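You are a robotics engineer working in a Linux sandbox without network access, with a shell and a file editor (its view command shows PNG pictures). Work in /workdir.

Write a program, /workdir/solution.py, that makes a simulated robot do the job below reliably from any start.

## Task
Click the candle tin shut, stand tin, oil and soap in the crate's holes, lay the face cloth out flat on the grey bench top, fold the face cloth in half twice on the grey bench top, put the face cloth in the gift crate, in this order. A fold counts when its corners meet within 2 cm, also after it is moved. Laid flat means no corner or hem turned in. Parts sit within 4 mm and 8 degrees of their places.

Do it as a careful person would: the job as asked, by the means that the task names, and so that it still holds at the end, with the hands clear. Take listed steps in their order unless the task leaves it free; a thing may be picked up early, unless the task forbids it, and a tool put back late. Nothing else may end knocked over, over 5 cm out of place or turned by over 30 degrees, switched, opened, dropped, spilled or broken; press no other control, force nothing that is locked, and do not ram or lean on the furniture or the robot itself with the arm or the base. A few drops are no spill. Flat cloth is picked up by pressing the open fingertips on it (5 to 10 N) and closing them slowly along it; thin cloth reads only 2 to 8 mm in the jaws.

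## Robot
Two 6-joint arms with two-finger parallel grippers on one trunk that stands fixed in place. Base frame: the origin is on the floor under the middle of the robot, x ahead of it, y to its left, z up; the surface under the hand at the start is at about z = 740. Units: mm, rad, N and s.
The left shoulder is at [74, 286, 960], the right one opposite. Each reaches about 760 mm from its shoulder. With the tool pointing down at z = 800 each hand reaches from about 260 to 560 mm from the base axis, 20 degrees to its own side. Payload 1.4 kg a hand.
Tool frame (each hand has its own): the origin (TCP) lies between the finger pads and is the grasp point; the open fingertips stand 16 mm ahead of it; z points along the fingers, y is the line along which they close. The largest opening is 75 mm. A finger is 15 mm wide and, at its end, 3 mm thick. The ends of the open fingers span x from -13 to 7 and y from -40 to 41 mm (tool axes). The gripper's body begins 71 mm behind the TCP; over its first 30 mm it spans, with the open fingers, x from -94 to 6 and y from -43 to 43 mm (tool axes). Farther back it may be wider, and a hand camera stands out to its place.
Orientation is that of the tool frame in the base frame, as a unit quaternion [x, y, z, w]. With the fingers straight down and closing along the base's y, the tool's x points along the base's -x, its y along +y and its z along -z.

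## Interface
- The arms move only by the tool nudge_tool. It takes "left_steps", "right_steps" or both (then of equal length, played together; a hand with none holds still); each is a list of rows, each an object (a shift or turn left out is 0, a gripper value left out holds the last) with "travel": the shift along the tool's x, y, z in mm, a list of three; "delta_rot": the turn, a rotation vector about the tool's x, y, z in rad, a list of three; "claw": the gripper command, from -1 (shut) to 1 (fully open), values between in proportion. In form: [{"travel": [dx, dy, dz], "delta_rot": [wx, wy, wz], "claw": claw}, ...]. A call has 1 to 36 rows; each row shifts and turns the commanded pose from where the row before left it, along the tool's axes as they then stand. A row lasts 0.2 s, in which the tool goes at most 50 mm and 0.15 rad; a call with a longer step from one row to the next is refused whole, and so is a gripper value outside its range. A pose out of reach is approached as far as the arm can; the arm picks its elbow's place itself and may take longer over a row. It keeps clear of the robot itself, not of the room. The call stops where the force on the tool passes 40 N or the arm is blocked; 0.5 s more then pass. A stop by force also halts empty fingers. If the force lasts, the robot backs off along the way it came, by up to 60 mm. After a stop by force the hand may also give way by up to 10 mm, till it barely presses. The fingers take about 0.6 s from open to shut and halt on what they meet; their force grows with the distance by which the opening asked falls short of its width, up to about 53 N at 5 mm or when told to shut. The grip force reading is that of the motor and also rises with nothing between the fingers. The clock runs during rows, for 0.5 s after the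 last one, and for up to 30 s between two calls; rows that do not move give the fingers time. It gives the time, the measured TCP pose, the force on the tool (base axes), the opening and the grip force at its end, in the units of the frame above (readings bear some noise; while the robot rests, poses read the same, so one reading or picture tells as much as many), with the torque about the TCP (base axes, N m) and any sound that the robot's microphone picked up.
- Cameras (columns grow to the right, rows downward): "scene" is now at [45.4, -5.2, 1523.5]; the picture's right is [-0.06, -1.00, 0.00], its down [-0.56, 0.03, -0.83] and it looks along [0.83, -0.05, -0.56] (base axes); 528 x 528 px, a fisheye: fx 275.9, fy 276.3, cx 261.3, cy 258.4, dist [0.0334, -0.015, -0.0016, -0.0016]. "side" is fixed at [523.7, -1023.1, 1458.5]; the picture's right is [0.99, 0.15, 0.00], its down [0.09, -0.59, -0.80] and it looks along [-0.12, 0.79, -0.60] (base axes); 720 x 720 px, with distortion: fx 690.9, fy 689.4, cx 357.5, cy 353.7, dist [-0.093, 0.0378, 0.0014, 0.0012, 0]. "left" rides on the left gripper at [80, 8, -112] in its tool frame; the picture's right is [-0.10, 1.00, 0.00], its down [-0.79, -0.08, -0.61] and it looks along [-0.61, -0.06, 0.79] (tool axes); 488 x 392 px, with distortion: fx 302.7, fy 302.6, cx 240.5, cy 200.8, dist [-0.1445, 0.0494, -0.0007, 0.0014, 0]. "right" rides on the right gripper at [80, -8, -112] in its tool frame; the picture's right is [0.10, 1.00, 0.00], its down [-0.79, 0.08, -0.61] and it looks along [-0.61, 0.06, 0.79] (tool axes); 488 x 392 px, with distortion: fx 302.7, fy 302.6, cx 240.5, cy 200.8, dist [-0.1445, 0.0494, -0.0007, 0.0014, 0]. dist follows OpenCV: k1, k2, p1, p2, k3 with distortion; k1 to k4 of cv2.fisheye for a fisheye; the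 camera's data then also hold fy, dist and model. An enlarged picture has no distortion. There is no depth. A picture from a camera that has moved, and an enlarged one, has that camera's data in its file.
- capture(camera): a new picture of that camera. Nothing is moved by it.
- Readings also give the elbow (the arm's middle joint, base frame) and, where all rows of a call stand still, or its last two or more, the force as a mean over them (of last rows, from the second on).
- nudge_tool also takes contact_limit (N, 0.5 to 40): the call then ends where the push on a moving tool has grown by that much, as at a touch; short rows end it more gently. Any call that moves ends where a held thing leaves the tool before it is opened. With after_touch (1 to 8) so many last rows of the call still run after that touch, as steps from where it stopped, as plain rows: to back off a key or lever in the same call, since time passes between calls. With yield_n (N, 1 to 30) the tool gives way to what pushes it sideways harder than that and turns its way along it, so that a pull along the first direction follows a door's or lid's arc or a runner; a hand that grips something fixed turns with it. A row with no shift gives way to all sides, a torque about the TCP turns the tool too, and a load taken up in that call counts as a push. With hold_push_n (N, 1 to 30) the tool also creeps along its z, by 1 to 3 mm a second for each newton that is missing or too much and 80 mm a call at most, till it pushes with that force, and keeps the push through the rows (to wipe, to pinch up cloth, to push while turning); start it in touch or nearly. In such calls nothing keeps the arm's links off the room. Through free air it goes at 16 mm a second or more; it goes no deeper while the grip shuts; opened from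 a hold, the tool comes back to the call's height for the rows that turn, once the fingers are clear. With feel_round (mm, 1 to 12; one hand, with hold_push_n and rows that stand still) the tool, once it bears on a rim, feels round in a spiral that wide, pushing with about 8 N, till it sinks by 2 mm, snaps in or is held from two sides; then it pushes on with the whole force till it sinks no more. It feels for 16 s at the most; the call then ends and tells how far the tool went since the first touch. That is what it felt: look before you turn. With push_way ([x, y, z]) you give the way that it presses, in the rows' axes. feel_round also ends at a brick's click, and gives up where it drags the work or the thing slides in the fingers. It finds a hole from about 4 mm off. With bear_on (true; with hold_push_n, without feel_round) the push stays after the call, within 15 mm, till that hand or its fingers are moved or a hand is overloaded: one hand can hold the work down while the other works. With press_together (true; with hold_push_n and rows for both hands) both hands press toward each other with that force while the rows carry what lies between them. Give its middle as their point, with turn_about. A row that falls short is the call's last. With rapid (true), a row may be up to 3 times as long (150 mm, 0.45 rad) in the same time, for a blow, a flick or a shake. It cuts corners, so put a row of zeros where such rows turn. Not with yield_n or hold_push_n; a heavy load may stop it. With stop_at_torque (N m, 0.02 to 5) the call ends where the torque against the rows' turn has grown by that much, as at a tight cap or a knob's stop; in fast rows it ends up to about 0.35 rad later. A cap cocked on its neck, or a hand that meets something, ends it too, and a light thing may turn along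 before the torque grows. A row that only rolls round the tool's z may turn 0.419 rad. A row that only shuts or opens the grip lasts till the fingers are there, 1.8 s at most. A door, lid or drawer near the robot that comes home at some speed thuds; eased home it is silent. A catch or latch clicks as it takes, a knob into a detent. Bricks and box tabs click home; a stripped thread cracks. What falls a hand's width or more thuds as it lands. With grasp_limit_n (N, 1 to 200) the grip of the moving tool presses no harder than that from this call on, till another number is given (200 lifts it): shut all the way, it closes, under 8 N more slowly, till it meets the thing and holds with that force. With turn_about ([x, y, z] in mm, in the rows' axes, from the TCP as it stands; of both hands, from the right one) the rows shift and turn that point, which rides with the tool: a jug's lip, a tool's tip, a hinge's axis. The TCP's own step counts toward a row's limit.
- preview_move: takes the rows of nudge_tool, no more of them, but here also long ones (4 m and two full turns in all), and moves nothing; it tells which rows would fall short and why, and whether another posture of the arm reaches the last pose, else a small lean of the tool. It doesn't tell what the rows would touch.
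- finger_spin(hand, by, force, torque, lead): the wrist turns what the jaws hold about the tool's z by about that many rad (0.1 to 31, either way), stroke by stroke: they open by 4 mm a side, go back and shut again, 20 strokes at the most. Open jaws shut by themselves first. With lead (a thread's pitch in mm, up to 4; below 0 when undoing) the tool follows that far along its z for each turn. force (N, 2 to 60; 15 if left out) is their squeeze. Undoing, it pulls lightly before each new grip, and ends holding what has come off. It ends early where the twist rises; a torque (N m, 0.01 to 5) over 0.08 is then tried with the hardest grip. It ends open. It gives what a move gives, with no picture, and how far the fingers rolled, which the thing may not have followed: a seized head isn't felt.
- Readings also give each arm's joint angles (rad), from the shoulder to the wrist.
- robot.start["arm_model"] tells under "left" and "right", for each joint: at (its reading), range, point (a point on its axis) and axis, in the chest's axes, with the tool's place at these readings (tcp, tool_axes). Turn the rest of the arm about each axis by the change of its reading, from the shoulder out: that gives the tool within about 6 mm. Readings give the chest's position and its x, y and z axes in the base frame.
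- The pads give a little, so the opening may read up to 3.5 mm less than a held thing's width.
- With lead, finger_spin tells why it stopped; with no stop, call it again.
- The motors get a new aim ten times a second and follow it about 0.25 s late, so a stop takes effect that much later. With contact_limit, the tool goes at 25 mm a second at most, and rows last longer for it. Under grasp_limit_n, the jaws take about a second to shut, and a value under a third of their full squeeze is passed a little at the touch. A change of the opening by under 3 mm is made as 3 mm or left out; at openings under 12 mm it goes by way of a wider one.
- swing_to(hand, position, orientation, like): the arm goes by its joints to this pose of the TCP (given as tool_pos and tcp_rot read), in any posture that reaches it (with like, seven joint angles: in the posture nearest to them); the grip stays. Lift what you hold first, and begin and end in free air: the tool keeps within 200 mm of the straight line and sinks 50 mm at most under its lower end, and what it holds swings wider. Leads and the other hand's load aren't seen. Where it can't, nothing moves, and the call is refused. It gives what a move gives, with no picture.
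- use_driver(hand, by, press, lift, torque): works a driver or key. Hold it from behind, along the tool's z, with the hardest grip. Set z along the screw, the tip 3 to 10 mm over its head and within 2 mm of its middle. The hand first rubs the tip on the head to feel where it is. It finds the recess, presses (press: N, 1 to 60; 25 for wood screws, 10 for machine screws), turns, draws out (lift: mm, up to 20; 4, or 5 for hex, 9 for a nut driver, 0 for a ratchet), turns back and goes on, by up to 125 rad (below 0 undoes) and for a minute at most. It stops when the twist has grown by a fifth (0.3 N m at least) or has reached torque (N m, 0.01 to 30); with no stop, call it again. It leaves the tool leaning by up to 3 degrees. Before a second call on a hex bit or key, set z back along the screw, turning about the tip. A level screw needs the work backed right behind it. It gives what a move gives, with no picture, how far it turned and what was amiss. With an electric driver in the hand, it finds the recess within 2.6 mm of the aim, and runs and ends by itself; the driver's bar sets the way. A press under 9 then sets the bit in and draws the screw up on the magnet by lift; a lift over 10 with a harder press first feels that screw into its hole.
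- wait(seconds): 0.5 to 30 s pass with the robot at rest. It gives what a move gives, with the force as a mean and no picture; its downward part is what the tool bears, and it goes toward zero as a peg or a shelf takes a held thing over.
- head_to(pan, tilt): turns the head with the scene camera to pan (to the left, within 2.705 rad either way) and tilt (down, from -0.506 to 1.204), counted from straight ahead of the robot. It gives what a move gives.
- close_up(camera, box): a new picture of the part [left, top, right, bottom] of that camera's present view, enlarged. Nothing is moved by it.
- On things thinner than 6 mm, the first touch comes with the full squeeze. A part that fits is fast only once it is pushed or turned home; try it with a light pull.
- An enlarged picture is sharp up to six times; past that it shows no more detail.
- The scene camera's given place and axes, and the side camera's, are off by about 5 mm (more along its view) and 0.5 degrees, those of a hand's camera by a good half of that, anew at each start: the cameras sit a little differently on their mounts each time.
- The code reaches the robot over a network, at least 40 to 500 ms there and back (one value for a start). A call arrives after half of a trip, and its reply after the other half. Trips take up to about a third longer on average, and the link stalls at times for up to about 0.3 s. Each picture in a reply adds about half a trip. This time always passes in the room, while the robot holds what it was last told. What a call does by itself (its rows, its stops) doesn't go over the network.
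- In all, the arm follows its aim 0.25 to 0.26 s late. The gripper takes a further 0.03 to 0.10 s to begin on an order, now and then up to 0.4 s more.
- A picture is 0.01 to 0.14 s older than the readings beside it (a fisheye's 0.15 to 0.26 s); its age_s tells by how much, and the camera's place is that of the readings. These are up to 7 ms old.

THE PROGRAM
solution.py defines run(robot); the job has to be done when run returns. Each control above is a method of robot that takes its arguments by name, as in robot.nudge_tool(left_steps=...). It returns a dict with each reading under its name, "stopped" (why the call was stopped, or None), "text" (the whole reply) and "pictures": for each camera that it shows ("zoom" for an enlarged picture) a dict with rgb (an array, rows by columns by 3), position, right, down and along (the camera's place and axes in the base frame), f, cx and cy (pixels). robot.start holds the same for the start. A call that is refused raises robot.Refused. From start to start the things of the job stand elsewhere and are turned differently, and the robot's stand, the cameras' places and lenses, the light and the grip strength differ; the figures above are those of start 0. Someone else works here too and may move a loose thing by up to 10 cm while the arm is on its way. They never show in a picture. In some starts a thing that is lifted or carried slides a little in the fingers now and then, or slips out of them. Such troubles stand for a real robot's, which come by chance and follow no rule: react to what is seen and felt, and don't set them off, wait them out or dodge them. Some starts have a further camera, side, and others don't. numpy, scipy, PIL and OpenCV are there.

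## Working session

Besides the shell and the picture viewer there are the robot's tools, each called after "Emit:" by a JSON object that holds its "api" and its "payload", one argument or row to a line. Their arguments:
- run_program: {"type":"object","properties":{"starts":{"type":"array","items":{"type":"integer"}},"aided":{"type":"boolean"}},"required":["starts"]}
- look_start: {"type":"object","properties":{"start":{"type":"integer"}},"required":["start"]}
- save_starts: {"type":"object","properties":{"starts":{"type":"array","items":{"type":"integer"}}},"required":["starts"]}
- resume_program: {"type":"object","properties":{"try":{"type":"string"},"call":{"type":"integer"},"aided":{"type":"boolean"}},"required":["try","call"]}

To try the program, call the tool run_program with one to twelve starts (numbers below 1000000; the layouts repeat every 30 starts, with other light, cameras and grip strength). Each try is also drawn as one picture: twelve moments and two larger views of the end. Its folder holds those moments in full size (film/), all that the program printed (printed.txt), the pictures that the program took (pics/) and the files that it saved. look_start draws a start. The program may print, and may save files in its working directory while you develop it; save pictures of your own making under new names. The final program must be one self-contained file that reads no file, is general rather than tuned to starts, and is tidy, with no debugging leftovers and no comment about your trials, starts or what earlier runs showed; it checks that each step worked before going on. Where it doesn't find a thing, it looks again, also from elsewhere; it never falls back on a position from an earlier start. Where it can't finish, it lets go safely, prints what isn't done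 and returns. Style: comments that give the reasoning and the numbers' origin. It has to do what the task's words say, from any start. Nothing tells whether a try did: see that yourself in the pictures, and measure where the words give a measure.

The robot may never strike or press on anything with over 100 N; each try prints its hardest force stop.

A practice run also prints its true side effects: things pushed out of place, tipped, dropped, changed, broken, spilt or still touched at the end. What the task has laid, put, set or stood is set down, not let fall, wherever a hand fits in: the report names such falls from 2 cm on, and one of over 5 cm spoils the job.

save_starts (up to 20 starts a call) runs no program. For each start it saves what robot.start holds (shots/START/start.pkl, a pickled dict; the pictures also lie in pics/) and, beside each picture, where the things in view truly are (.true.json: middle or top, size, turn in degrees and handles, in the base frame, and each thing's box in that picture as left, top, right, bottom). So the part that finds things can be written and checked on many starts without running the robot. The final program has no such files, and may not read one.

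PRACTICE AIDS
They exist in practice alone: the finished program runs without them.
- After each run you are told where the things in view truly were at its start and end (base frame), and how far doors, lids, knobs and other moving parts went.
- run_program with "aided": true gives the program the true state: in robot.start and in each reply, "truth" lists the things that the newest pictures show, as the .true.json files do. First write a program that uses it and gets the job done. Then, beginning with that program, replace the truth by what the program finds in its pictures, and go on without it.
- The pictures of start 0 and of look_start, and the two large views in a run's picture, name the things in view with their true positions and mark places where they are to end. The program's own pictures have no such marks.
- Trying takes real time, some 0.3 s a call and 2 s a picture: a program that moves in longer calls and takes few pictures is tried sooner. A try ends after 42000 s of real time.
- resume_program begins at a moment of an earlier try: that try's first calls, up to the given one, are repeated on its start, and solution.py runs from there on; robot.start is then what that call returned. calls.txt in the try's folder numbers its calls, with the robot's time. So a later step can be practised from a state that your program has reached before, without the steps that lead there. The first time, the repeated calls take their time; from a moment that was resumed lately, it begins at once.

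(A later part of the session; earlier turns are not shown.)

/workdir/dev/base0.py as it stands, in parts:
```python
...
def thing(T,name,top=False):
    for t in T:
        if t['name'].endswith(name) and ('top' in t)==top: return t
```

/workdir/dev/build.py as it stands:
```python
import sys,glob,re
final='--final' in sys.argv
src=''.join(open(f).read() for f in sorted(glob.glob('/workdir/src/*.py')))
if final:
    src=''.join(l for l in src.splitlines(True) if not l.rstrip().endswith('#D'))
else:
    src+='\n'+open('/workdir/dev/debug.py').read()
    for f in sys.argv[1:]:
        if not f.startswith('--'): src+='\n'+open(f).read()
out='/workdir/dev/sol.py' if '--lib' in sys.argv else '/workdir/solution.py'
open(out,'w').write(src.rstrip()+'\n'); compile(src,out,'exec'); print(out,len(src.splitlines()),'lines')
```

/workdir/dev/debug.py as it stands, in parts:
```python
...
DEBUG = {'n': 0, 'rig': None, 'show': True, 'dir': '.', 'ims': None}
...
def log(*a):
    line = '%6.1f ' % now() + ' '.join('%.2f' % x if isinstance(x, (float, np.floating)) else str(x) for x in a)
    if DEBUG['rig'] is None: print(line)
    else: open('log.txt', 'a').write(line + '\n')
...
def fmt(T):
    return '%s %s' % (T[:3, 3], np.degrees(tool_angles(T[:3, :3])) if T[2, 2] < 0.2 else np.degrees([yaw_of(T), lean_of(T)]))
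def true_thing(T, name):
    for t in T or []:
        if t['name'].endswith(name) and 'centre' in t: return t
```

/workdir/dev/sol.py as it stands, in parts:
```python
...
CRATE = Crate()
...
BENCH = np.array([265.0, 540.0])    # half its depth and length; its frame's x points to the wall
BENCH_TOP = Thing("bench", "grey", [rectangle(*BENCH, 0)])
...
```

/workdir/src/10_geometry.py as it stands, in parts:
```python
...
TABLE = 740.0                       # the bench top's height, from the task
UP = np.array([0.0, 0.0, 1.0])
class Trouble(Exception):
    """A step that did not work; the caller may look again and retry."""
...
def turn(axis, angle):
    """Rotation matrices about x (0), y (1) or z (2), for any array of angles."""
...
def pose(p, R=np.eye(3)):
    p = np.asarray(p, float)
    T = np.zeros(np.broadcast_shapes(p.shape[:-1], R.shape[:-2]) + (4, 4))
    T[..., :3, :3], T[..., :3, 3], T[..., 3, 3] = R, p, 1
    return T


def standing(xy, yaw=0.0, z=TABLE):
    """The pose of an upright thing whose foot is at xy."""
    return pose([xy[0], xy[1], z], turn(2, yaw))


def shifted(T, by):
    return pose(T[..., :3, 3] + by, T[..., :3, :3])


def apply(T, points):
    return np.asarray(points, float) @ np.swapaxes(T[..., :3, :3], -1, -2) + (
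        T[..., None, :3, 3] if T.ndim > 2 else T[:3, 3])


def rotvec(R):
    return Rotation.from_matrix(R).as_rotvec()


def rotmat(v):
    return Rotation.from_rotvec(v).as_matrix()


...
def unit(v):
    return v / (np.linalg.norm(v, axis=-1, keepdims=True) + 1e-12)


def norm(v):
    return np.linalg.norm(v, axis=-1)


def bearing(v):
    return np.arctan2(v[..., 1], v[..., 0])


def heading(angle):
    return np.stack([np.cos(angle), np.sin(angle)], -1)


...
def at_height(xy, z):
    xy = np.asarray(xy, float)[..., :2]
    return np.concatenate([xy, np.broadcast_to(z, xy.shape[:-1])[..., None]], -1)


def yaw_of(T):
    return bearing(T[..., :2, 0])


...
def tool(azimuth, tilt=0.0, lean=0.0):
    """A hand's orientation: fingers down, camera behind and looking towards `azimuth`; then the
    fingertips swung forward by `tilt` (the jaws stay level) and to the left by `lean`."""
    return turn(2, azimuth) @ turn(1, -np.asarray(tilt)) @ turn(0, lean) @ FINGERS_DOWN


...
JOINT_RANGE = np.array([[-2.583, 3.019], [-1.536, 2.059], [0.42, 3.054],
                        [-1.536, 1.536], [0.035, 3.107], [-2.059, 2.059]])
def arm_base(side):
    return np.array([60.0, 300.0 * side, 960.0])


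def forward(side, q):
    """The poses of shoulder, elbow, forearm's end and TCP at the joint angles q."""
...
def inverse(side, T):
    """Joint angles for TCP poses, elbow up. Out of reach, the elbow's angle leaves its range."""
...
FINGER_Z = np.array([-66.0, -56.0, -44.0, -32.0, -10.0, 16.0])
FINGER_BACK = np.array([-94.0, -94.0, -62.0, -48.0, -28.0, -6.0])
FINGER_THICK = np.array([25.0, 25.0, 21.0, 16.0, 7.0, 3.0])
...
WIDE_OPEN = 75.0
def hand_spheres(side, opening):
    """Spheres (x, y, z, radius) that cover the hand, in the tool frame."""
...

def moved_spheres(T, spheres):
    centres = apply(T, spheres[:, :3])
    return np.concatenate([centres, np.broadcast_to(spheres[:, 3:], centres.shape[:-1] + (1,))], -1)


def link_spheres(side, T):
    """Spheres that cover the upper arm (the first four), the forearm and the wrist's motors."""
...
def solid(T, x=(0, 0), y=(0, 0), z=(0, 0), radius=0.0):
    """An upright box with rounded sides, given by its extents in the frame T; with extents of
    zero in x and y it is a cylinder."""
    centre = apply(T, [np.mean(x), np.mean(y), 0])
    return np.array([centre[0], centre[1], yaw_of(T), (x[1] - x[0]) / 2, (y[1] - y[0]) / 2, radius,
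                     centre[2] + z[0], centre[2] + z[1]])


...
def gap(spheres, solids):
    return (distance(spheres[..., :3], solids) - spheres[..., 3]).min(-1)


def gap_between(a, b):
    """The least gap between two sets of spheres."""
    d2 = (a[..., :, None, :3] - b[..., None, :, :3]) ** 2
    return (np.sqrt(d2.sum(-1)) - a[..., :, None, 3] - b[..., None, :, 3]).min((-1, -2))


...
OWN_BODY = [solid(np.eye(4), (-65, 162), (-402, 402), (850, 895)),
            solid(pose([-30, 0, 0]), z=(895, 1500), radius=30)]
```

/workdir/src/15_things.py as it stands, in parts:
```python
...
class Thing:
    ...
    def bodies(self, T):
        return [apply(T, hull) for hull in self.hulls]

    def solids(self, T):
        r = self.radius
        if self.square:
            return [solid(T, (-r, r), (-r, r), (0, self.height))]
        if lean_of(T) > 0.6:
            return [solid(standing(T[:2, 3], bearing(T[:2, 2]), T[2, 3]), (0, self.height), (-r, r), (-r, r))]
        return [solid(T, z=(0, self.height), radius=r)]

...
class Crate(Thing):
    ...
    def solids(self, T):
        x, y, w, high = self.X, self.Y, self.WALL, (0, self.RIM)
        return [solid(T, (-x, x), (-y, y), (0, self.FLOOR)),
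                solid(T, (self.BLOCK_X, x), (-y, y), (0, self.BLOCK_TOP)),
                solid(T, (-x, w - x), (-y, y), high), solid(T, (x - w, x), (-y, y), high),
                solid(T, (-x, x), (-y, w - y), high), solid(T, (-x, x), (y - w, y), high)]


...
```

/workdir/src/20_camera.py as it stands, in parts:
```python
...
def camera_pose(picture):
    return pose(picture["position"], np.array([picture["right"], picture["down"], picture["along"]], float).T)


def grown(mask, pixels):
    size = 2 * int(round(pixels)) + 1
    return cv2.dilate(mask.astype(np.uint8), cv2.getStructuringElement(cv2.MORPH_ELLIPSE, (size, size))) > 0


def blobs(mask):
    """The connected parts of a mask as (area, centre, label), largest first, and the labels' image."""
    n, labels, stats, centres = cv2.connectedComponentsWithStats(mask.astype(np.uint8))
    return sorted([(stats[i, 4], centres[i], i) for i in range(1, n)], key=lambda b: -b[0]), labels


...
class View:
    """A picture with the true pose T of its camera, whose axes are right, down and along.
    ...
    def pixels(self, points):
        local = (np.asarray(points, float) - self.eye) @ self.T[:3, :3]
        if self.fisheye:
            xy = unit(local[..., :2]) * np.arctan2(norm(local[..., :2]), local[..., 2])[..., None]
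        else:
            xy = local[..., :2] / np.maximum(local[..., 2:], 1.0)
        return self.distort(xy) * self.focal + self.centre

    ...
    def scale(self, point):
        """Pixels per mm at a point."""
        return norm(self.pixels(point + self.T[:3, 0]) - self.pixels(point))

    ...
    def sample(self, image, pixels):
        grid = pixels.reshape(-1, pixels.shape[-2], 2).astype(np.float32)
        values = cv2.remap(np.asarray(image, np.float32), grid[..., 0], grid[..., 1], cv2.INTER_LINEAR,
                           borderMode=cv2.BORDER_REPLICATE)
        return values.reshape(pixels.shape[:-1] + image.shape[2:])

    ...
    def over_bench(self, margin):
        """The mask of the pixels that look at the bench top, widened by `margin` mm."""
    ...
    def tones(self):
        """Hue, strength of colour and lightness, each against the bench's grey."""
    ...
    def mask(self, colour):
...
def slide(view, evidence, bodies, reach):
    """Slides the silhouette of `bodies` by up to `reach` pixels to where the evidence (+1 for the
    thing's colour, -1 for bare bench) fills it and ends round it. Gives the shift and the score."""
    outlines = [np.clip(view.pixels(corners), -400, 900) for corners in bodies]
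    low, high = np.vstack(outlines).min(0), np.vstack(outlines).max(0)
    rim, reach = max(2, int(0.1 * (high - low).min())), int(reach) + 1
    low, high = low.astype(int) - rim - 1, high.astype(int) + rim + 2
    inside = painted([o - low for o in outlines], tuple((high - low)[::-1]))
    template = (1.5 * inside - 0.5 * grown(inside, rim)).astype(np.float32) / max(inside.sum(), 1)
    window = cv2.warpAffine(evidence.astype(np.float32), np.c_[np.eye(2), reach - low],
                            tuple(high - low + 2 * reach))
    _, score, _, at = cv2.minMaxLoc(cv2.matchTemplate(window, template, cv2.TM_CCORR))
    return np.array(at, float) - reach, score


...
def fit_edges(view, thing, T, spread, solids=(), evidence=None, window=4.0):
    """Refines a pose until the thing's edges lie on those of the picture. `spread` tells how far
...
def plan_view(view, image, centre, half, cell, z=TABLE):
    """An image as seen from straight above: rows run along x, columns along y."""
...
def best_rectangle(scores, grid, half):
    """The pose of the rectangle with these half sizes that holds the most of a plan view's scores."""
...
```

View /workdir/dev/m1.png

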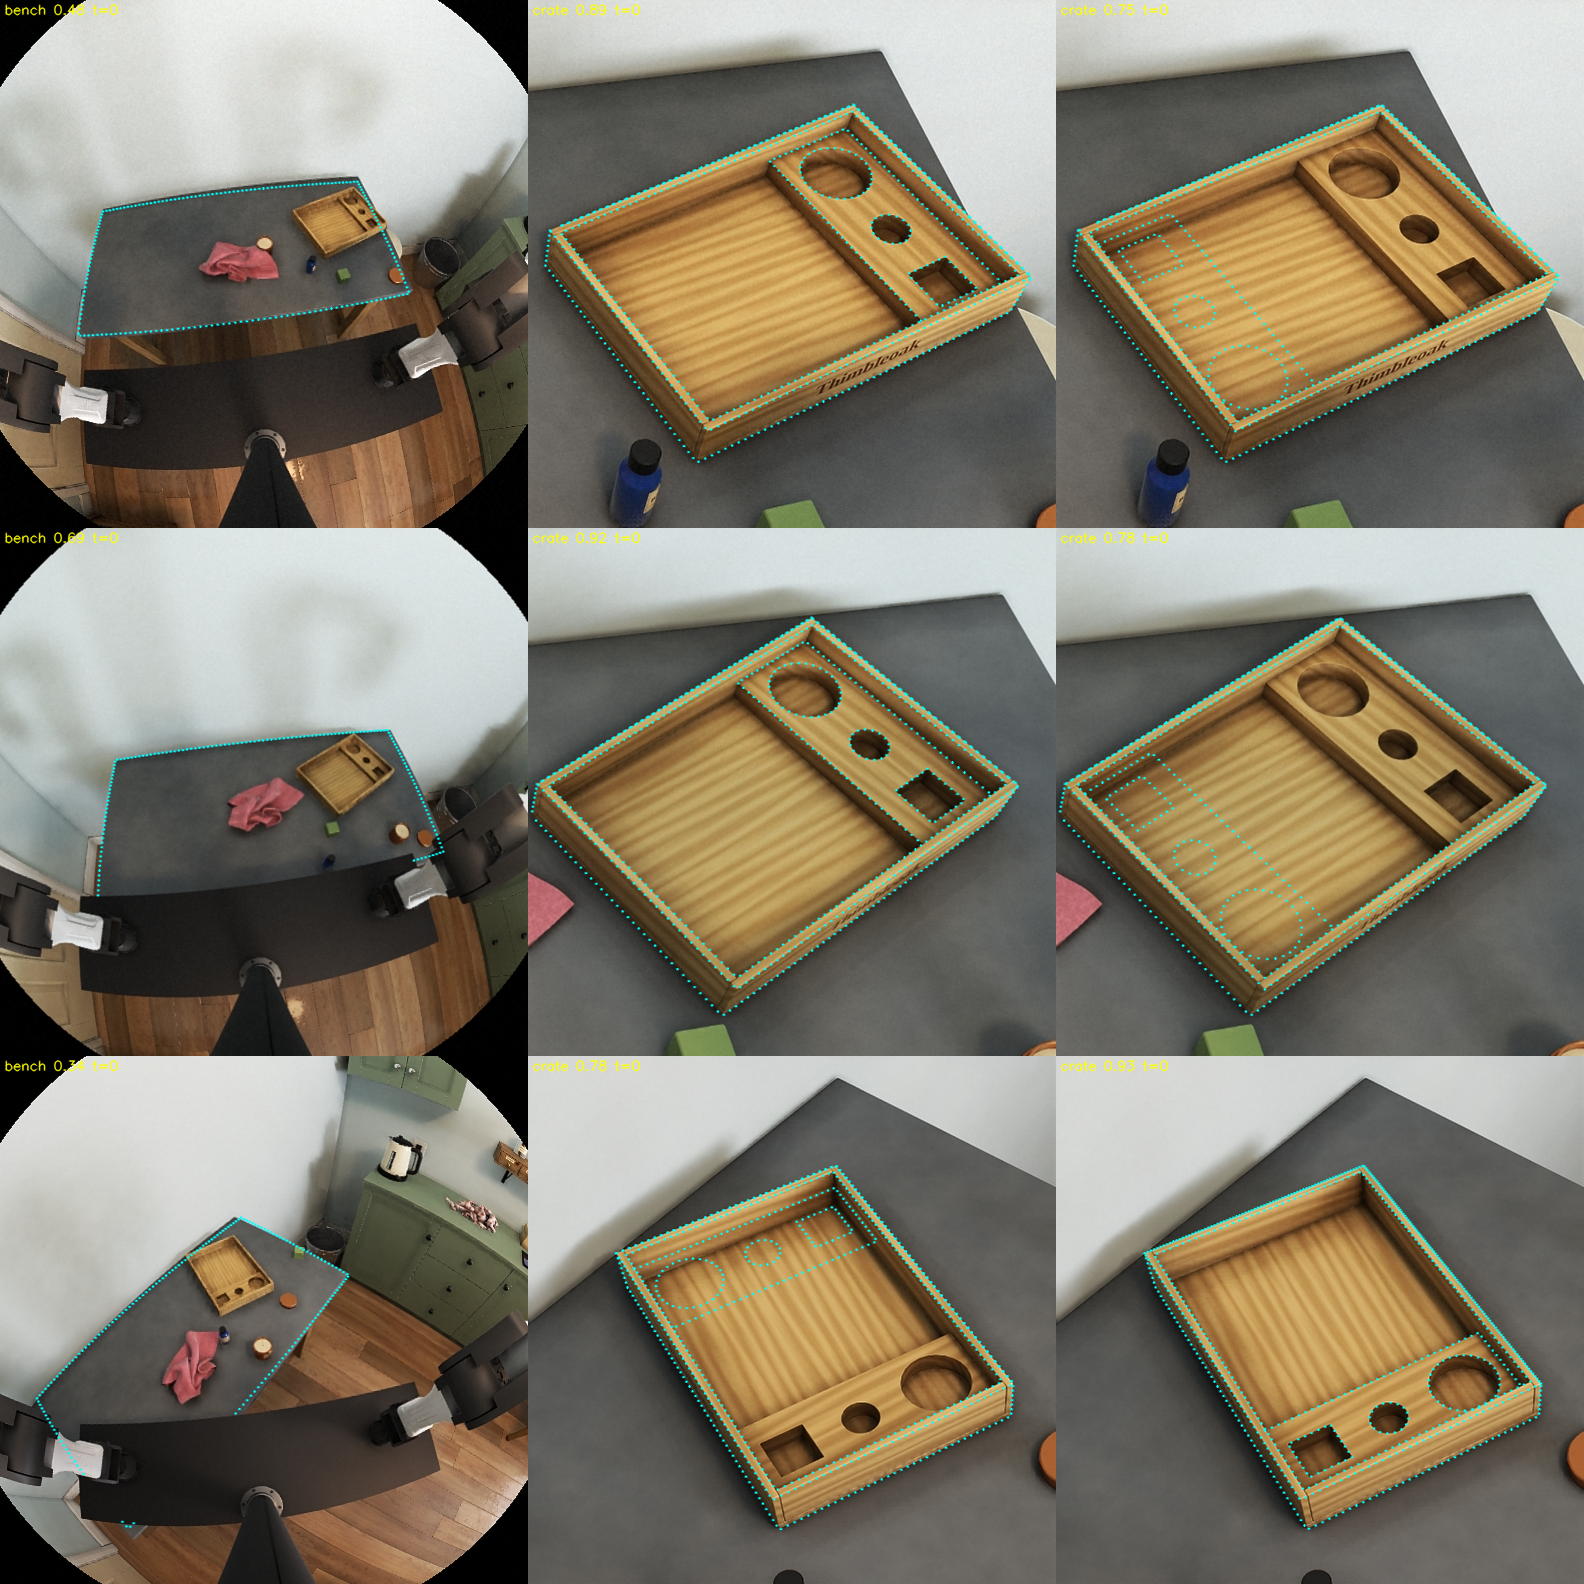

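```bash
cd /workdir && cat > src/30_robot.py <<'E'


# --------------------------------------------------------------- the robot
ROW_TRAVEL, ROW_TURN, CALL_ROWS = 44.0, 0.135, 36       # a little under a row's limits
CLEARANCE = 22.0                                        # kept from everything on the way


def slight(x):
    """The pose made of a small shift x[:3] and turn x[3:]."""
    return pose(x[:3], rotmat(x[3:]))


def between(A, B, n):
    """n poses in a straight line from A (left out) to B."""
    s = np.arange(1, n + 1)[:, None] / n
    return pose(A[:3, 3] + s * (B - A)[:3, 3], A[:3, :3] @ rotmat(s * rotvec(A[:3, :3].T @ B[:3, :3])))


def rows_needed(A, B, step):
    return np.maximum(norm((B - A)[..., :3, 3]) / step,
                      norm(rotvec(np.swapaxes(A[..., :3, :3], -1, -2) @ B[..., :3, :3])) / ROW_TURN)


def claw_for(opening):
    return float(np.clip(2 * opening / WIDE_OPEN - 1, -1, 1))


class Arm:
    """What an arm's motors read and where it truly is. The two differ by `errors`: an offset of
    each joint (6), a shift of the arm's foot (3) and a shift and turn of its camera (6)."""

    def __init__(self, name, side, start):
        self.name, self.side, self.errors = name, side, np.zeros(15)
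        self.note(start)
        self.given_mount = inv(self.read) @ camera_pose(start["pictures"][name])
        self.held, self.grip = None, None       # a thing in the fingers, and its pose in the tool frame

    def note(self, reply):
        self.read = pose(reply[self.name + "_tool_pos"], Rotation.from_quat(reply[self.name + "_tcp_rot"]).as_matrix())
        self.opening, self.force = reply[self.name + "_grip_width"], np.array(reply[self.name + "_force"])

    def true(self, read, errors):
        return shifted(forward(self.side, inverse(self.side, read) + errors[:6])[-1], errors[6:9])

    def joints(self, T):
        """The readings at which the TCP is truly at T."""
        return inverse(self.side, shifted(T, -self.errors[6:9])) - self.errors[:6]

    def at_joints(self, q):
        return shifted(forward(self.side, q + self.errors[:6])[-1], self.errors[6:9])

    @property
    def T(self):
        return self.true(self.read, self.errors)

    @property
    def mount(self):
        return self.given_mount @ slight(self.errors[9:])

    @property
    def rest(self):
        """Beside the robot, where the arm hides nothing from the head camera."""
        way = 1.4 * self.side
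        return pose(arm_base(self.side) + at_height(200 * heading(way), 40), tool(way, 0.1))

    def slack(self, T):
        """How far (rad) the joints stay from their stops at T; below zero it is out of reach."""
        q = self.joints(T)
        return np.minimum(q - JOINT_RANGE[:, 0], JOINT_RANGE[:, 1] - q).min(-1)

    def hand(self, opening=None):
        """Spheres that cover the hand and what it holds, in the tool frame."""
        spheres = hand_spheres(self.side, self.opening if opening is None else opening)
        return np.vstack([spheres, moved_spheres(self.grip, self.held.spheres())]) if self.held else spheres

    def links(self, T):
        return link_spheres(self.side, shifted(T, -self.errors[6:9])) + np.r_[self.errors[6:9], 0]

    def body(self, T, opening=None):
        return np.concatenate([self.links(T), moved_spheres(T, self.hand(opening))], -2)


class Rig:
    """The robot, and what it knows of the room: the bench, and the places of the things on it."""

    def __init__(self, robot):
        self.robot = robot
        self.arms = [Arm("left", 1, robot.start), Arm("right", -1, robot.start)]
        self.head_error, self.head_picture = np.zeros(6), None
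        self.bench, self.places, self.cloth = None, {}, []
        self.time, self.truth, self.start = 0.0, robot.start.get("truth"), robot.start  #D
        DEBUG["rig"] = self  #D

    def other(self, arm):
        return self.arms[arm is self.arms[0]]

    def note(self, reply):
        for arm in self.arms:
            arm.note(reply)
        self.time, self.reply = reply["time_s"], reply  #D
        return reply

    # Pictures

    def picture(self, camera, box=None):
        if box is None:
            reply = self.robot.capture(camera=camera)
        else:
            reply = self.robot.close_up(camera=camera, box=[float(b) for b in box])
        self.truth = reply.get("truth")  #D
        return reply["pictures"][camera if box is None else "zoom"]

    def head_view(self, picture):
        return View(picture, camera_pose(picture) @ slight(self.head_error), self.bench)

    def overview(self):
        self.head_picture = self.picture("scene")
        return self.head_view(self.head_picture)

    def close_view(self, point, half):
        """The head camera's enlarged picture of `half` mm all round a point."""
        whole = self.head_view(self.head_picture)
        reach = min(half * whole.scale(point), 200)
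        centre = np.clip(whole.pixels(point), reach, whole.size - reach)
        return self.head_view(self.picture("scene", np.r_[centre - reach, centre + reach].clip(0, whole.size[0])))

    def hand_view(self, arm):
        picture = self.picture(arm.name)
        arm.read = camera_pose(picture) @ inv(arm.given_mount)
        return View(picture, arm.T @ arm.mount, self.bench, [apply(arm.T, h) for h in hand_hulls(arm.opening)])

    # Room

    def furniture(self):
        """The bench, and the wall that stands right behind it."""
        x, y = BENCH
        return [solid(self.bench, (-x, x), (-y, y), (-60, 0)), solid(self.bench, (x, 900), (-2000, 2000), (-700, 900))]

    def things(self, but=()):
        return [s for thing, T in self.places.items() if thing not in but for s in thing.solids(T)]

    def room(self, arm, T, opening=None, beside=None):
        """The least gap that an arm, with its TCP at T, keeps from the room, the robot's body and
        the other arm (whose TCP is at `beside`)."""
        body, other = arm.body(T, opening), self.other(arm)
        gaps = [gap(body, self.furniture() + self.things() + self.cloth), gap(body[..., 4:, :], OWN_BODY),
                gap_between(coarse_body(arm, T), coarse_body(other, other.T if beside is None else beside)) - 15,
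                gap_between(body[..., :3, :], body[..., 12:, :])]
        return np.min(gaps, 0)

    # Motion

    def play(self, tracks, claws=None, **options):
        """Takes each hand through its true poses, one a row. Tells whether the robot stopped early."""
        steps = {}
        for arm, track in tracks.items():
            aims = np.concatenate([arm.read[None], forward(arm.side, arm.joints(np.asarray(track)))[-1]])
            moves = inv(aims[:-1]) @ aims[1:]
            steps[arm.name + "_steps"] = rows = [
                {"travel": m[:3, 3].tolist(), "delta_rot": rotvec(m[:3, :3]).tolist()} for m in moves]
            for row, claw in zip(rows, [] if claws is None else claws):
                if claw is not None:
                    row["claw"] = float(claw)
        for first in range(0, len(rows), CALL_ROWS):
            reply = self.note(self.robot.nudge_tool(
                **{key: value[first:first + CALL_ROWS] for key, value in steps.items()}, **options))
            short = [key for key in reply if "out of reach" in key]
            if reply["stopped"] or short:
                log("   stop:", reply["stopped"], short)  #D
                return True
        return False

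    def move(self, goals, step=ROW_TRAVEL, opening=None, rest=0, **options):
        """Takes each hand in straight lines through its goal or list of goals, `step` mm a row,
        and lets it rest for so many rows. Tells whether the robot stopped early."""
        ways = {arm: np.concatenate([arm.T[None], np.reshape(goal, (-1, 4, 4))]) for arm, goal in goals.items()}
        counts = np.ceil(np.max([rows_needed(w[:-1], w[1:], step) for w in ways.values()], 0) + 1e-6).astype(int)
        tracks = {arm: np.concatenate([between(A, B, n) for A, B, n in zip(w, w[1:], counts)] + [w[-1:]] * rest)
                  for arm, w in ways.items()}
        return self.play(tracks, [None if opening is None else claw_for(opening)], **options)

    def still(self, arms, claws, **options):
        """Rows that only work the fingers, or push."""
        rows = [{} if claw is None else {"claw": float(claw)} for claw in claws]
        return self.note(self.robot.nudge_tool(**{arm.name + "_steps": rows for arm in arms}, **options))

    def route(self, arm, goal, opening, beside=None):
        """Joint angles that lead to a goal, clear of everything; the shortest of straight, raised
        and random ways. Near its ends a way may be as tight as they are."""
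        ends = np.array([arm.T, goal])
        low, high = JOINT_RANGE.T
        q0, q1 = arm.joints(ends)
        rng = np.random.default_rng(0)

        def raised(T, up):
            return np.clip(arm.joints(shifted(T, UP * up)), low + 0.05, high - 0.05)

        ways = [[q0, raised(ends[0], a), raised(ends[1], b), q1] for a in (0, 40, 90, 150) for b in (0, 40, 90, 150)]
        for _ in range(150):
            a, b = raised(ends[0], rng.uniform(0, 90)), raised(ends[1], rng.uniform(0, 90))
            via = a + (b - a) * rng.uniform(0.2, 0.8) + rng.normal(0, 0.3, 6) - (0, 0.3, 0, 0, 0, 0)
            ways.append([q0, a, np.clip(via, low + 0.05, high - 0.05), b, q1])
        tight = np.minimum(self.room(arm, ends, opening, beside), CLEARANCE) - 2
        for way in sorted(ways, key=lambda w: norm(np.diff(w, axis=0) * (3, 3, 2, 1, 1, 1)).sum()):
            fine = np.vstack([np.linspace(a, b, int(abs(b - a).max() / 0.02) + 2) for a, b in zip(way, way[1:])])
            T = arm.at_joints(fine[::2])
            wanted = (tight[:, None] + 0.3 * norm(T[:, :3, 3] - ends[:, None, :3, 3])).min(0)
            if (self.room(arm, T, opening, beside) >= np.minimum(wanted, CLEARANCE)).all():
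                return fine
        raise Trouble(f"no clear way for the {arm.name} arm")

    def timed(self, arm, q, rows=0, step=ROW_TRAVEL):
        """One pose a row along joint angles, over at least so many rows."""
        T = arm.at_joints(q)
        gone = np.r_[0, np.cumsum(rows_needed(T[:-1], T[1:], step) + 1e-9)]
        at = np.linspace(0, gone[-1], max(rows, int(gone[-1]) + 1) + 1)[1:]
        return arm.at_joints(np.stack([np.interp(at, gone, column) for column in q.T], -1))

    def travel(self, goals, opening=None, step=ROW_TRAVEL):
        """Takes hands to their goals through free air: together where they keep apart, else in turn."""
        goals = {arm: T for arm, T in goals.items() if rows_needed(arm.T, T, step) > 0.1 or opening is not None}
        width = {arm: max(arm.opening, opening or 0) for arm in goals}
        if len(goals) == 2:
            ways = {arm: self.route(arm, T, width[arm], self.other(arm).rest) for arm, T in goals.items()}
            rows = max(len(self.timed(arm, q, 0, step)) for arm, q in ways.items())
            batches = [{arm: self.timed(arm, q, rows, step) for arm, q in ways.items()}]
            apart = gap_between(*[coarse_body(arm, track) for arm, track in batches[0].items()])
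            if apart.min() < min(CLEARANCE + 15, apart[0] - 2, apart[-1] - 2):
                self.travel({self.arms[0]: self.arms[0].rest}, None, step)
                for arm in self.arms[::-1]:
                    self.travel({arm: goals[arm]}, opening, step)
                return
        else:
            batches = [{arm: self.timed(arm, self.route(arm, T, width[arm]), 0, step)} for arm, T in goals.items()]
        for tracks in batches:
            if self.play(tracks, [None if opening is None else claw_for(opening)]):
                raise Trouble("an arm was stopped on its way")

    def park(self, *arms):
        self.travel({arm: arm.rest for arm in arms or self.arms})


def coarse_body(arm, T):
    """A few large spheres round an arm, for the gap between the two arms."""
    hand = np.array([(-4, 0, -5, 22 + arm.opening / 2), (-18, 0, -55, 38 + arm.opening / 3),
                     (-66, 0, -60, 38 + arm.opening / 3), (-44, 0, -125, 42), (30, 6 * arm.side, -119, 22),
                     (80, 8 * arm.side, -118, 24)])
    return np.concatenate([arm.links(T), moved_spheres(T, hand)], -2)
E
python3 - <<'E'
s=open('/workdir/src/10_geometry.py').read()
s=s.replace('''def moved_spheres(T, spheres):''','''def hand_hulls(opening):
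    """The corners of convex pieces that cover the hand, in the tool frame."""
    hulls = [[(x, y, z) for x in (6, -94) for y in (-45, 45) for z in (-68, -101)]]
    for side in (-1, 1):
        slices = [[(x, side * (opening / 2 + y), z) for x in (6, back) for y in (0, thick)]
                  for z, back, thick in zip(FINGER_Z, FINGER_BACK, FINGER_THICK)]
        hulls += [a + b for a, b in zip(slices, slices[1:])]
    return np.array(hulls, float)


def moved_spheres(T, spheres):''')
open('/workdir/src/10_geometry.py','w').write(s)
E
cat > src/40_survey.py <<'E'


# ------------------------------------------------- the room and calibration
HEAD_PAN, HEAD_TILT = -0.15, 1.0    # the fisheye then takes in all that the arms can reach
FINGER_APEX = np.array([[5.0, -39.0, 15.5], [5.0, 39.0, 15.5]])     # of the open hand, as its camera sees it
# How far off things may be, from the task's figures: joints (the wrist's most), an arm's foot,
# a hand camera's mount, the head camera's mount.
ARM_SPREAD = np.r_[np.radians([1, 1, 1, 3, 3, 3]), 7, 7, 7, 3, 3, 3, np.radians([0.3, 0.3, 0.3])]
HEAD_SPREAD = np.r_[7, 7, 10, np.radians([0.6, 0.6, 0.6])]
LEVEL = np.array([15, 15, 0, 0, 0, 0.1])        # how a thing that stands on the bench may be off
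ANYHOW = np.array([25, 25, 25, 0.08, 0.08, 0.1])


def find_bench(view):
    """The rectangle of the bench's size that holds the most of the grey found ahead of the robot."""
    ahead = np.array([450.0, 0.0])
    strength, grid = plan_view(view, view.tones[1], ahead, 900, 8.0)
    light = plan_view(view, view.tones[2], ahead, 900, 8.0)[0] + 1e-3
    light /= np.median(light[(norm(grid[..., :2] - ahead) < 220) & (strength < 0.15)])
    grey = np.exp(-0.5 * (np.log(light) / 0.25) ** 2 - 0.5 * (strength / 0.12) ** 2)
    T, _ = best_rectangle(grey - 0.3 * (light > 1.5), grid, BENCH)
    return fit_edges(view, BENCH_TOP, T, LEVEL, OWN_BODY, window=3)[0]


def wood_evidence(view, margin):
    return 1.0 * (view.mask("wood") & view.over_bench(margin)) - view.mask("grey")


def find_crate(rig, spread=LEVEL):
    """The crate's pose by the head camera. Of its two ways round, the holes fit only one."""
    view = rig.overview()
    scores, grid = plan_view(view, wood_evidence(view, 25), rig.bench[:3, 3], 600, 6.0, TABLE + 25)
    T, score = best_rectangle(scores, grid, (CRATE.X, CRATE.Y))
    view = rig.close_view(T[:3, 3], 210)
    fits = [fit_edges(view, CRATE, T @ pose(0 * UP, turn(2, way)), spread, rig.things(but=[CRATE]),
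                      wood_evidence(view, 40), 8) for way in (0, np.pi)]
    T, share = max(fits, key=lambda fit: fit[1])
    if score < 0.3 or share < 0.5:
        raise Trouble("the crate is not to be seen")
    return T, view


def fingertip_rays(view, arm):
    """The directions, in the camera's frame, of the dark fingers' ends; zero where one isn't clear."""
    light = cv2.GaussianBlur(view.rgb.mean(2), (0, 0), 0.6)
    rays = np.zeros((2, 3))
    for k, guess in enumerate(view.pixels(apply(arm.T, FINGER_APEX))):
        grid = guess + np.stack(np.meshgrid(np.arange(-20, 20, 0.25), np.arange(-18, 34, 0.25)), -1)
        patch = view.sample(light, grid)
        dark, behind = np.percentile(patch[-40:], 8), np.percentile(patch[:24], 10)
        found, labels = blobs(patch < dark + 0.5 * (min(behind, 3 * dark) - dark))
        rows, columns = np.nonzero(labels == found[0][2]) if found else (np.zeros(1), None)
        if behind > dark + 25 and rows.min() > 8 and rows.max() == len(patch) - 1:
            top = rows <= rows.min() + 4
            if np.ptp(columns[top]) < 32:
                rays[k] = view.rays(grid[rows.min(), int(columns[top].mean())]) @ view.T[:3, :3]
    return rays


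def viewpoints(rig, arm, count):
    """Hand poses, as unlike each other as may be, from which the crate shows above the fingers."""
    rng, crate, n = np.random.default_rng(1), rig.places[CRATE], 1500
    base = arm_base(arm.side)
    way = np.clip(bearing(crate[:3, 3] - base), -0.8, 0.8) + rng.uniform(-0.9, 0.9, n)
    tcp = at_height(base[:2] + rng.uniform(220, 560, (n, 1)) * heading(way), TABLE + rng.uniform(135, 260, n))
    T = pose(tcp, tool(bearing(crate[:3, 3] - tcp) + rng.uniform(-0.5, 0.5, n),
                       rng.uniform(-0.2, 0.75, n), rng.uniform(-0.4, 0.4, n)))
    corners = apply(inv(T @ arm.mount) @ crate, CRATE.hulls[0])
    across, down = corners[..., 0] / corners[..., 2], corners[..., 1] / corners[..., 2]
    shown = ((abs(across) < 0.75) & (down > -0.62) & (down < -0.05)).mean(1)
    T = T[(arm.slack(T) > 0.15) & (shown >= 0.75)]
    T = T[rig.room(arm, T) > 45]
    if len(T) < count:
        return []
    q = arm.joints(T) * (1.5, 1, 1, 1, 1, 1)
    chosen = [np.argmin(norm(T[:, :3, 3] - crate[:3, 3]))]
    while len(chosen) < count:
        chosen.append(np.argmax(norm(q[:, None] - q[chosen]).min(1)))
    return sorted(T[chosen], key=lambda A: -arm.side * bearing(A[:3, 3] - base))


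def adjust(rig, head_sight, sights):
    """Finds the errors of both arms and of the head camera with which all sights of the crate
    agree. A sight is the TCP as read, the crate in the camera's frame and the fingertips' rays."""
    def misses(cameras, seen, crate):
        miss = inv(cameras @ seen) @ crate
        # The arm's own play is about 0.7 mm and 0.15 degrees.
        return np.r_[(miss[:, :3, 3] / (0.7 + norm(seen[:, :3, 3:].swapaxes(1, 2)) / 500)).ravel(),
                     rotvec(miss[:, :3, :3]).ravel() / np.radians(0.2)]

    def residuals(x):
        crate = rig.places[CRATE] @ slight(np.r_[x[:2], 0, 0, 0, x[2] / 100])
        head = camera_pose(rig.head_picture) @ slight(x[3:9] * HEAD_SPREAD)
        out = [misses(head[None], head_sight[None], crate)]
        for arm, errors in zip(rig.arms, x[9:].reshape(2, -1) * ARM_SPREAD):
            if sights[arm]:
                reads, seen, rays = map(np.array, zip(*sights[arm]))
                mount = arm.given_mount @ slight(errors[9:])
                out.append(misses(arm.true(reads, errors) @ mount, seen, crate))
                out.append(((unit(apply(inv(mount), FINGER_APEX)) - rays) / 0.004)[norm(rays) > 0].ravel())
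        out = np.concatenate(out)
        return np.r_[out / (1 + (out / 4) ** 2) ** 0.25, x[3:]]       # a false sight counts for less

    x = np.r_[0, 0, 0, rig.head_error / HEAD_SPREAD, np.ravel([arm.errors / ARM_SPREAD for arm in rig.arms])]
    result = least_squares(residuals, x, method="lm", ftol=1e-5)
    x = result.x
    log("adjust: cost", result.cost, "of", len(result.fun))  #D
    rig.places[CRATE] = rig.places[CRATE] @ slight(np.r_[x[:2], 0, 0, 0, x[2] / 100])
    rig.head_error = x[3:9] * HEAD_SPREAD
    for arm, errors in zip(rig.arms, x[9:].reshape(2, -1) * ARM_SPREAD):
        arm.errors = errors
    return 2 * result.cost / len(result.fun)


def calibrate(rig):
    """The hands are truly some mm and degrees from where they read, so each looks at the crate
    from several poses, as the head camera does, and the errors are worked out from that."""
    T, view = find_crate(rig, ANYHOW)
    head_sight, sights = inv(view.T) @ T, {arm: [] for arm in rig.arms}
    rig.places[CRATE] = standing(T[:2, 3], yaw_of(T))
    misfit = adjust(rig, head_sight, sights)
    for arm in rig.arms:
        for goal in viewpoints(rig, arm, 6):
            rig.travel({arm: goal}, WIDE_OPEN)
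            view = rig.hand_view(arm)
            evidence, T = wood_evidence(view, 80), rig.places[CRATE]
            middle = apply(T, CRATE.middle)
            shift, _ = slide(view, evidence, CRATE.bodies(T), 25 if sights[arm] else 70)
            # Most of what is off is the wrist's angle, so the shift is put down to a turn of the camera.
            swing = rotmat(np.cross(unit(middle - view.eye), view.rays(view.pixels(middle) + shift)))
            T = pose(view.eye + swing @ (T[:3, 3] - view.eye), swing @ T[:3, :3])
            T, share = fit_edges(view, CRATE, T, ANYHOW, rig.things(but=[CRATE]), evidence, 13)
            rays = fingertip_rays(view, arm)
            log("sight", arm.name, fmt(arm.T), "crate", fmt(T), share, norm(rays))  #D
            if share > 0.55:
                sights[arm].append((arm.read, inv(view.T) @ T, rays))
                misfit = adjust(rig, head_sight, sights)
        rig.park(arm)
    DEBUG["sights"] = (head_sight, [sights[a] for a in rig.arms], rig.head_picture, [a.given_mount for a in rig.arms])  #D
    if misfit > 2 or min(map(len, sights.values())) < 3:
        raise Trouble("the hands' sights of the crate do not agree")


def survey(rig):
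    for arm in rig.arms:
        T = arm.rest
        rig.note(rig.robot.swing_to(hand=arm.name, position=T[:3, 3].tolist(),
                                    orientation=Rotation.from_matrix(T[:3, :3]).as_quat().tolist(),
                                    like=np.insert(arm.joints(T), 2, 0.0).tolist()))
    rig.note(rig.robot.head_to(pan=HEAD_PAN, tilt=HEAD_TILT))
    rig.note(rig.robot.wait(seconds=0.5))       # the fisheye's picture is up to 0.26 s old
    rig.bench = find_bench(rig.overview())
    calibrate(rig)
    rig.bench = find_bench(rig.overview())
E
cat > dev/e4.py <<'E'
def run(robot):
    rig=Rig(robot); T0=robot.start['truth']
    try: survey(rig)
    except Trouble as e: print('TROUBLE',e)
    D={'truth':T0,'truth2':rig.truth,'sights':DEBUG.get('sights'),'errors':[a.errors for a in rig.arms],'head':rig.head_error,'crate':rig.places[CRATE],'bench':rig.bench,'scene':rig.head_picture,'views':[]}
    # hover over every item with the nearer arm and take a picture
    for n in ('tin','lid','bottle','cube'):
        t=true_thing(rig.truth if true_thing(rig.truth,n) else T0,n); p=np.array(t['centre'])
        for arm in sorted(rig.arms,key=lambda a:norm(p-arm_base(a.side))):
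            az=bearing(p-arm_base(arm.side))
            C=[pose(at_height(p[:2]+10*heading(az),TABLE+120),tool(az+d,tl)) for tl in (0,.2,.4,.6,.75) for d in (0,.5,-.5)]
            C=[c for c in C if arm.slack(c)>0.05 and rig.room(arm,c)>20]
            if C:
                rig.travel({arm:C[0],rig.other(arm):rig.other(arm).rest}); pic=rig.picture(arm.name)
                D['views'].append((n,arm.side,pic,arm.T@arm.mount,arm.T,rig.truth)); break
    pickle.dump(D,open('e4.pkl','wb')); print('t',rig.time)
E
python3 dev/build.py dev/e4.py
```

```text
/workdir/solution.py 1041 lines
```

Emit:
{"api": "run_program", "payload": {
  "starts": [0,8],
  "aided": true
}}

```text
start 0: the program crashed; ended at 16 s after 9 calls; force stops 0; side effects: none; picture: runs/007_start0/film.png
truly, at the start (base frame, mm): gift crate middle [620.0, -352.0, 760.0], turned 7.0 degrees; copper candle tin middle [496.0, -80.0, 765.0], turned -51.0 degrees; bath oil bottle middle [429.0, -222.0, 778.0], turned 119.0 degrees; soap cube middle [397.0, -542.0, 757.0], turned -177.0 degrees; copper tin lid middle [398.0, -325.0, 746.0], turned -107.0 degrees; face cloth middle [575.0, 29.0, 762.0], its own corners [[608.0, 85.0, 743.0], [513.0, 42.0, 743.0], [528.0, -123.0, 743.0], [637.0, 88.0, 743.0]], 32% lying open; grey bench top top [573.0, -50.0, 740.0], turned -90.0 degrees; gift crate top [583.0, -357.0, 745.0], turned 7.0 degrees
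truly, at the end (base frame, mm): gift crate middle [620.0, -352.0, 760.0], turned 7.0 degrees; copper candle tin middle [496.0, -80.0, 765.0], turned -51.0 degrees; bath oil bottle middle [429.0, -222.0, 778.0], turned 119.0 degrees; soap cube middle [397.0, -542.0, 757.0], turned -177.0 degrees; copper tin lid middle [398.0, -325.0, 746.0], turned -107.0 degrees; face cloth middle [575.0, 29.0, 762.0], its own corners [[608.0, 85.0, 743.0], [513.0, 42.0, 743.0], [528.0, -123.0, 743.0], [637.0, 88.0, 743.0]], 32% lying open; grey bench top top [573.0, -50.0, 740.0], turned -90.0 degrees; gift crate top [583.0, -357.0, 745.0], turned 7.0 degrees
Traceback (most recent call last):
  File "solution.py", line 1028, in run
    try: survey(rig)
         ~~~~~~^^^^^
  File "solution.py", line 995, in survey
    calibrate(rig)
    ~~~~~~~~~^^^^^
  File "solution.py", line 970, in calibrate
    shift, _ = slide(view, evidence, CRATE.bodies(T), 25 if sights[arm] else 70)
               ~~~~~^^^^^^^^^^^^^^^^^^^^^^^^^^^^^^^^^^^^^^^^^^^^^^^^^^^^^^^^^^^^
  File "solution.py", line 485, in slide
    _, score, _, at = cv2.minMaxLoc(cv2.matchTemplate(window, template, cv2.TM_CCORR))
                                    ~~~~~~~~~~~~~~~~~^^^^^^^^^^^^^^^^^^^^^^^^^^^^^^^^
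cv2.error: OpenCV(4.12.0) /io/opencv/modules/imgproc/src/templmatch.cpp:1168: error: (-215:Assertion failed) (depth == CV_8U || depth == CV_32F) && type == _templ.type() && _img.dims() <= 2 in function 'matchTemplate'

start 8: the program crashed; ended at 12 s after 9 calls; force stops 0; side effects: none; picture: runs/007_start8/film.png
truly, at the start (base frame, mm): gift crate middle [655.0, -33.0, 760.0], turned 141.0 degrees; copper candle tin middle [333.0, -15.0, 765.0], turned -1.0 degrees; bath oil bottle middle [423.0, -125.0, 778.0], turned -127.0 degrees; soap cube middle [601.0, -264.0, 757.0], turned 125.0 degrees; copper tin lid middle [521.0, -214.0, 746.0], turned -118.0 degrees; face cloth middle [403.0, 182.0, 763.0], its own corners [[356.0, 235.0, 745.0], [377.0, 128.0, 743.0], [536.0, 99.0, 743.0], [363.0, 262.0, 743.0]], 31% lying open; grey bench top top [441.0, 158.0, 740.0], turned -45.0 degrees; gift crate top [684.0, -57.0, 745.0], turned 141.0 degrees
truly, at the end (base frame, mm): gift crate middle [655.0, -33.0, 760.0], turned 141.0 degrees; copper candle tin middle [333.0, -15.0, 765.0], turned -1.0 degrees; bath oil bottle middle [423.0, -125.0, 778.0], turned -127.0 degrees; soap cube middle [601.0, -264.0, 757.0], turned 125.0 degrees; copper tin lid middle [521.0, -214.0, 746.0], turned -118.0 degrees; face cloth middle [403.0, 182.0, 763.0], its own corners [[356.0, 235.0, 745.0], [377.0, 128.0, 743.0], [536.0, 99.0, 743.0], [363.0, 262.0, 743.0]], 31% lying open; grey bench top top [441.0, 158.0, 740.0], turned -45.0 degrees; gift crate top [684.0, -57.0, 745.0], turned 141.0 degrees
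Traceback (most recent call last):
  File "solution.py", line 1028, in run
    try: survey(rig)
         ~~~~~~^^^^^
  File "solution.py", line 995, in survey
    calibrate(rig)
    ~~~~~~~~~^^^^^
  File "solution.py", line 970, in calibrate
    shift, _ = slide(view, evidence, CRATE.bodies(T), 25 if sights[arm] else 70)
               ~~~~~^^^^^^^^^^^^^^^^^^^^^^^^^^^^^^^^^^^^^^^^^^^^^^^^^^^^^^^^^^^^
  File "solution.py", line 485, in slide
    _, score, _, at = cv2.minMaxLoc(cv2.matchTemplate(window, template, cv2.TM_CCORR))
                                    ~~~~~~~~~~~~~~~~~^^^^^^^^^^^^^^^^^^^^^^^^^^^^^^^^
cv2.error: OpenCV(4.12.0) /io/opencv/modules/imgproc/src/templmatch.cpp:1168: error: (-215:Assertion failed) (depth == CV_8U || depth == CV_32F) && type == _templ.type() && _img.dims() <= 2 in function 'matchTemplate'
```

```bash
cd /workdir && python3 - <<'E'
s=open('src/20_camera.py').read()
s=s.replace("template = (1.5 * inside - 0.5 * grown(inside, rim)).astype(np.float32) / max(inside.sum(), 1)","template = np.float32((1.5 * inside - 0.5 * grown(inside, rim)) / max(inside.sum(), 1))")
open('src/20_camera.py','w').write(s)
s=open('dev/build.py').read()
s=s.replace("out='/workdir/dev","""if not final and 'def run(' in src:
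    src+='''
_run = run
def run(robot):
    try: _run(robot)
    except Exception:
        log(traceback.format_exc()); print('CRASH', ' | '.join(l.strip() for l in traceback.format_exc().splitlines()[-7:] if '~~' not in l and '^^' not in l))
'''
out='/workdir/dev""")
open('dev/build.py','w').write(s)
E
python3 dev/build.py dev/e4.py
```

```text
/workdir/solution.py 1047 lines
```

Emit:
{"api": "run_program", "payload": {
  "starts": [0,8],
  "aided": true
}}

```text
start 0: the program ran to its end; ended at 79 s after 41 calls; force stops 0; side effects: none; picture: runs/008_start0/film.png
truly, at the start (base frame, mm): gift crate middle [620.0, -352.0, 760.0], turned 7.0 degrees; copper candle tin middle [496.0, -80.0, 765.0], turned -51.0 degrees; bath oil bottle middle [429.0, -222.0, 778.0], turned 119.0 degrees; soap cube middle [397.0, -542.0, 757.0], turned -177.0 degrees; copper tin lid middle [398.0, -325.0, 746.0], turned -107.0 degrees; face cloth middle [575.0, 29.0, 762.0], its own corners [[608.0, 85.0, 743.0], [513.0, 42.0, 743.0], [528.0, -123.0, 743.0], [637.0, 88.0, 743.0]], 32% lying open; grey bench top top [573.0, -50.0, 740.0], turned -90.0 degrees; gift crate top [583.0, -357.0, 745.0], turned 7.0 degrees
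truly, at the end (base frame, mm): gift crate middle [620.0, -352.0, 760.0], turned 7.0 degrees; copper candle tin middle [496.0, -80.0, 765.0], turned -51.0 degrees; bath oil bottle middle [429.0, -222.0, 778.0], turned 119.0 degrees; soap cube middle [397.0, -542.0, 757.0], turned -177.0 degrees; copper tin lid middle [398.0, -325.0, 746.0], turned -107.0 degrees; face cloth middle [575.0, 29.0, 762.0], its own corners [[608.0, 85.0, 743.0], [513.0, 42.0, 743.0], [528.0, -123.0, 743.0], [637.0, 88.0, 743.0]], 32% lying open; grey bench top top [573.0, -50.0, 740.0], turned -90.0 degrees; gift crate top [583.0, -357.0, 745.0], turned 7.0 degrees
TROUBLE the hands' sights of the crate do not agree
t 77.8

start 8: the program ran to its end; ended at 65 s after 42 calls; force stops 0; side effects: none; picture: runs/008_start8/film.png
truly, at the start (base frame, mm): gift crate middle [655.0, -33.0, 760.0], turned 141.0 degrees; copper candle tin middle [333.0, -15.0, 765.0], turned -1.0 degrees; bath oil bottle middle [423.0, -125.0, 778.0], turned -127.0 degrees; soap cube middle [601.0, -264.0, 757.0], turned 125.0 degrees; copper tin lid middle [521.0, -214.0, 746.0], turned -118.0 degrees; face cloth middle [403.0, 182.0, 763.0], its own corners [[356.0, 235.0, 745.0], [377.0, 128.0, 743.0], [536.0, 99.0, 743.0], [363.0, 262.0, 743.0]], 31% lying open; grey bench top top [441.0, 158.0, 740.0], turned -45.0 degrees; gift crate top [684.0, -57.0, 745.0], turned 141.0 degrees
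truly, at the end (base frame, mm): gift crate middle [655.0, -33.0, 760.0], turned 141.0 degrees; copper candle tin middle [333.0, -15.0, 765.0], turned -1.0 degrees; bath oil bottle middle [423.0, -125.0, 778.0], turned -127.0 degrees; soap cube middle [601.0, -264.0, 757.0], turned 125.0 degrees; copper tin lid middle [521.0, -214.0, 746.0], turned -118.0 degrees; face cloth middle [403.0, 182.0, 763.0], its own corners [[356.0, 235.0, 745.0], [377.0, 128.0, 743.0], [536.0, 99.0, 743.0], [363.0, 262.0, 743.0]], 31% lying open; grey bench top top [441.0, 158.0, 740.0], turned -45.0 degrees; gift crate top [684.0, -57.0, 745.0], turned 141.0 degrees
t 65.1
```

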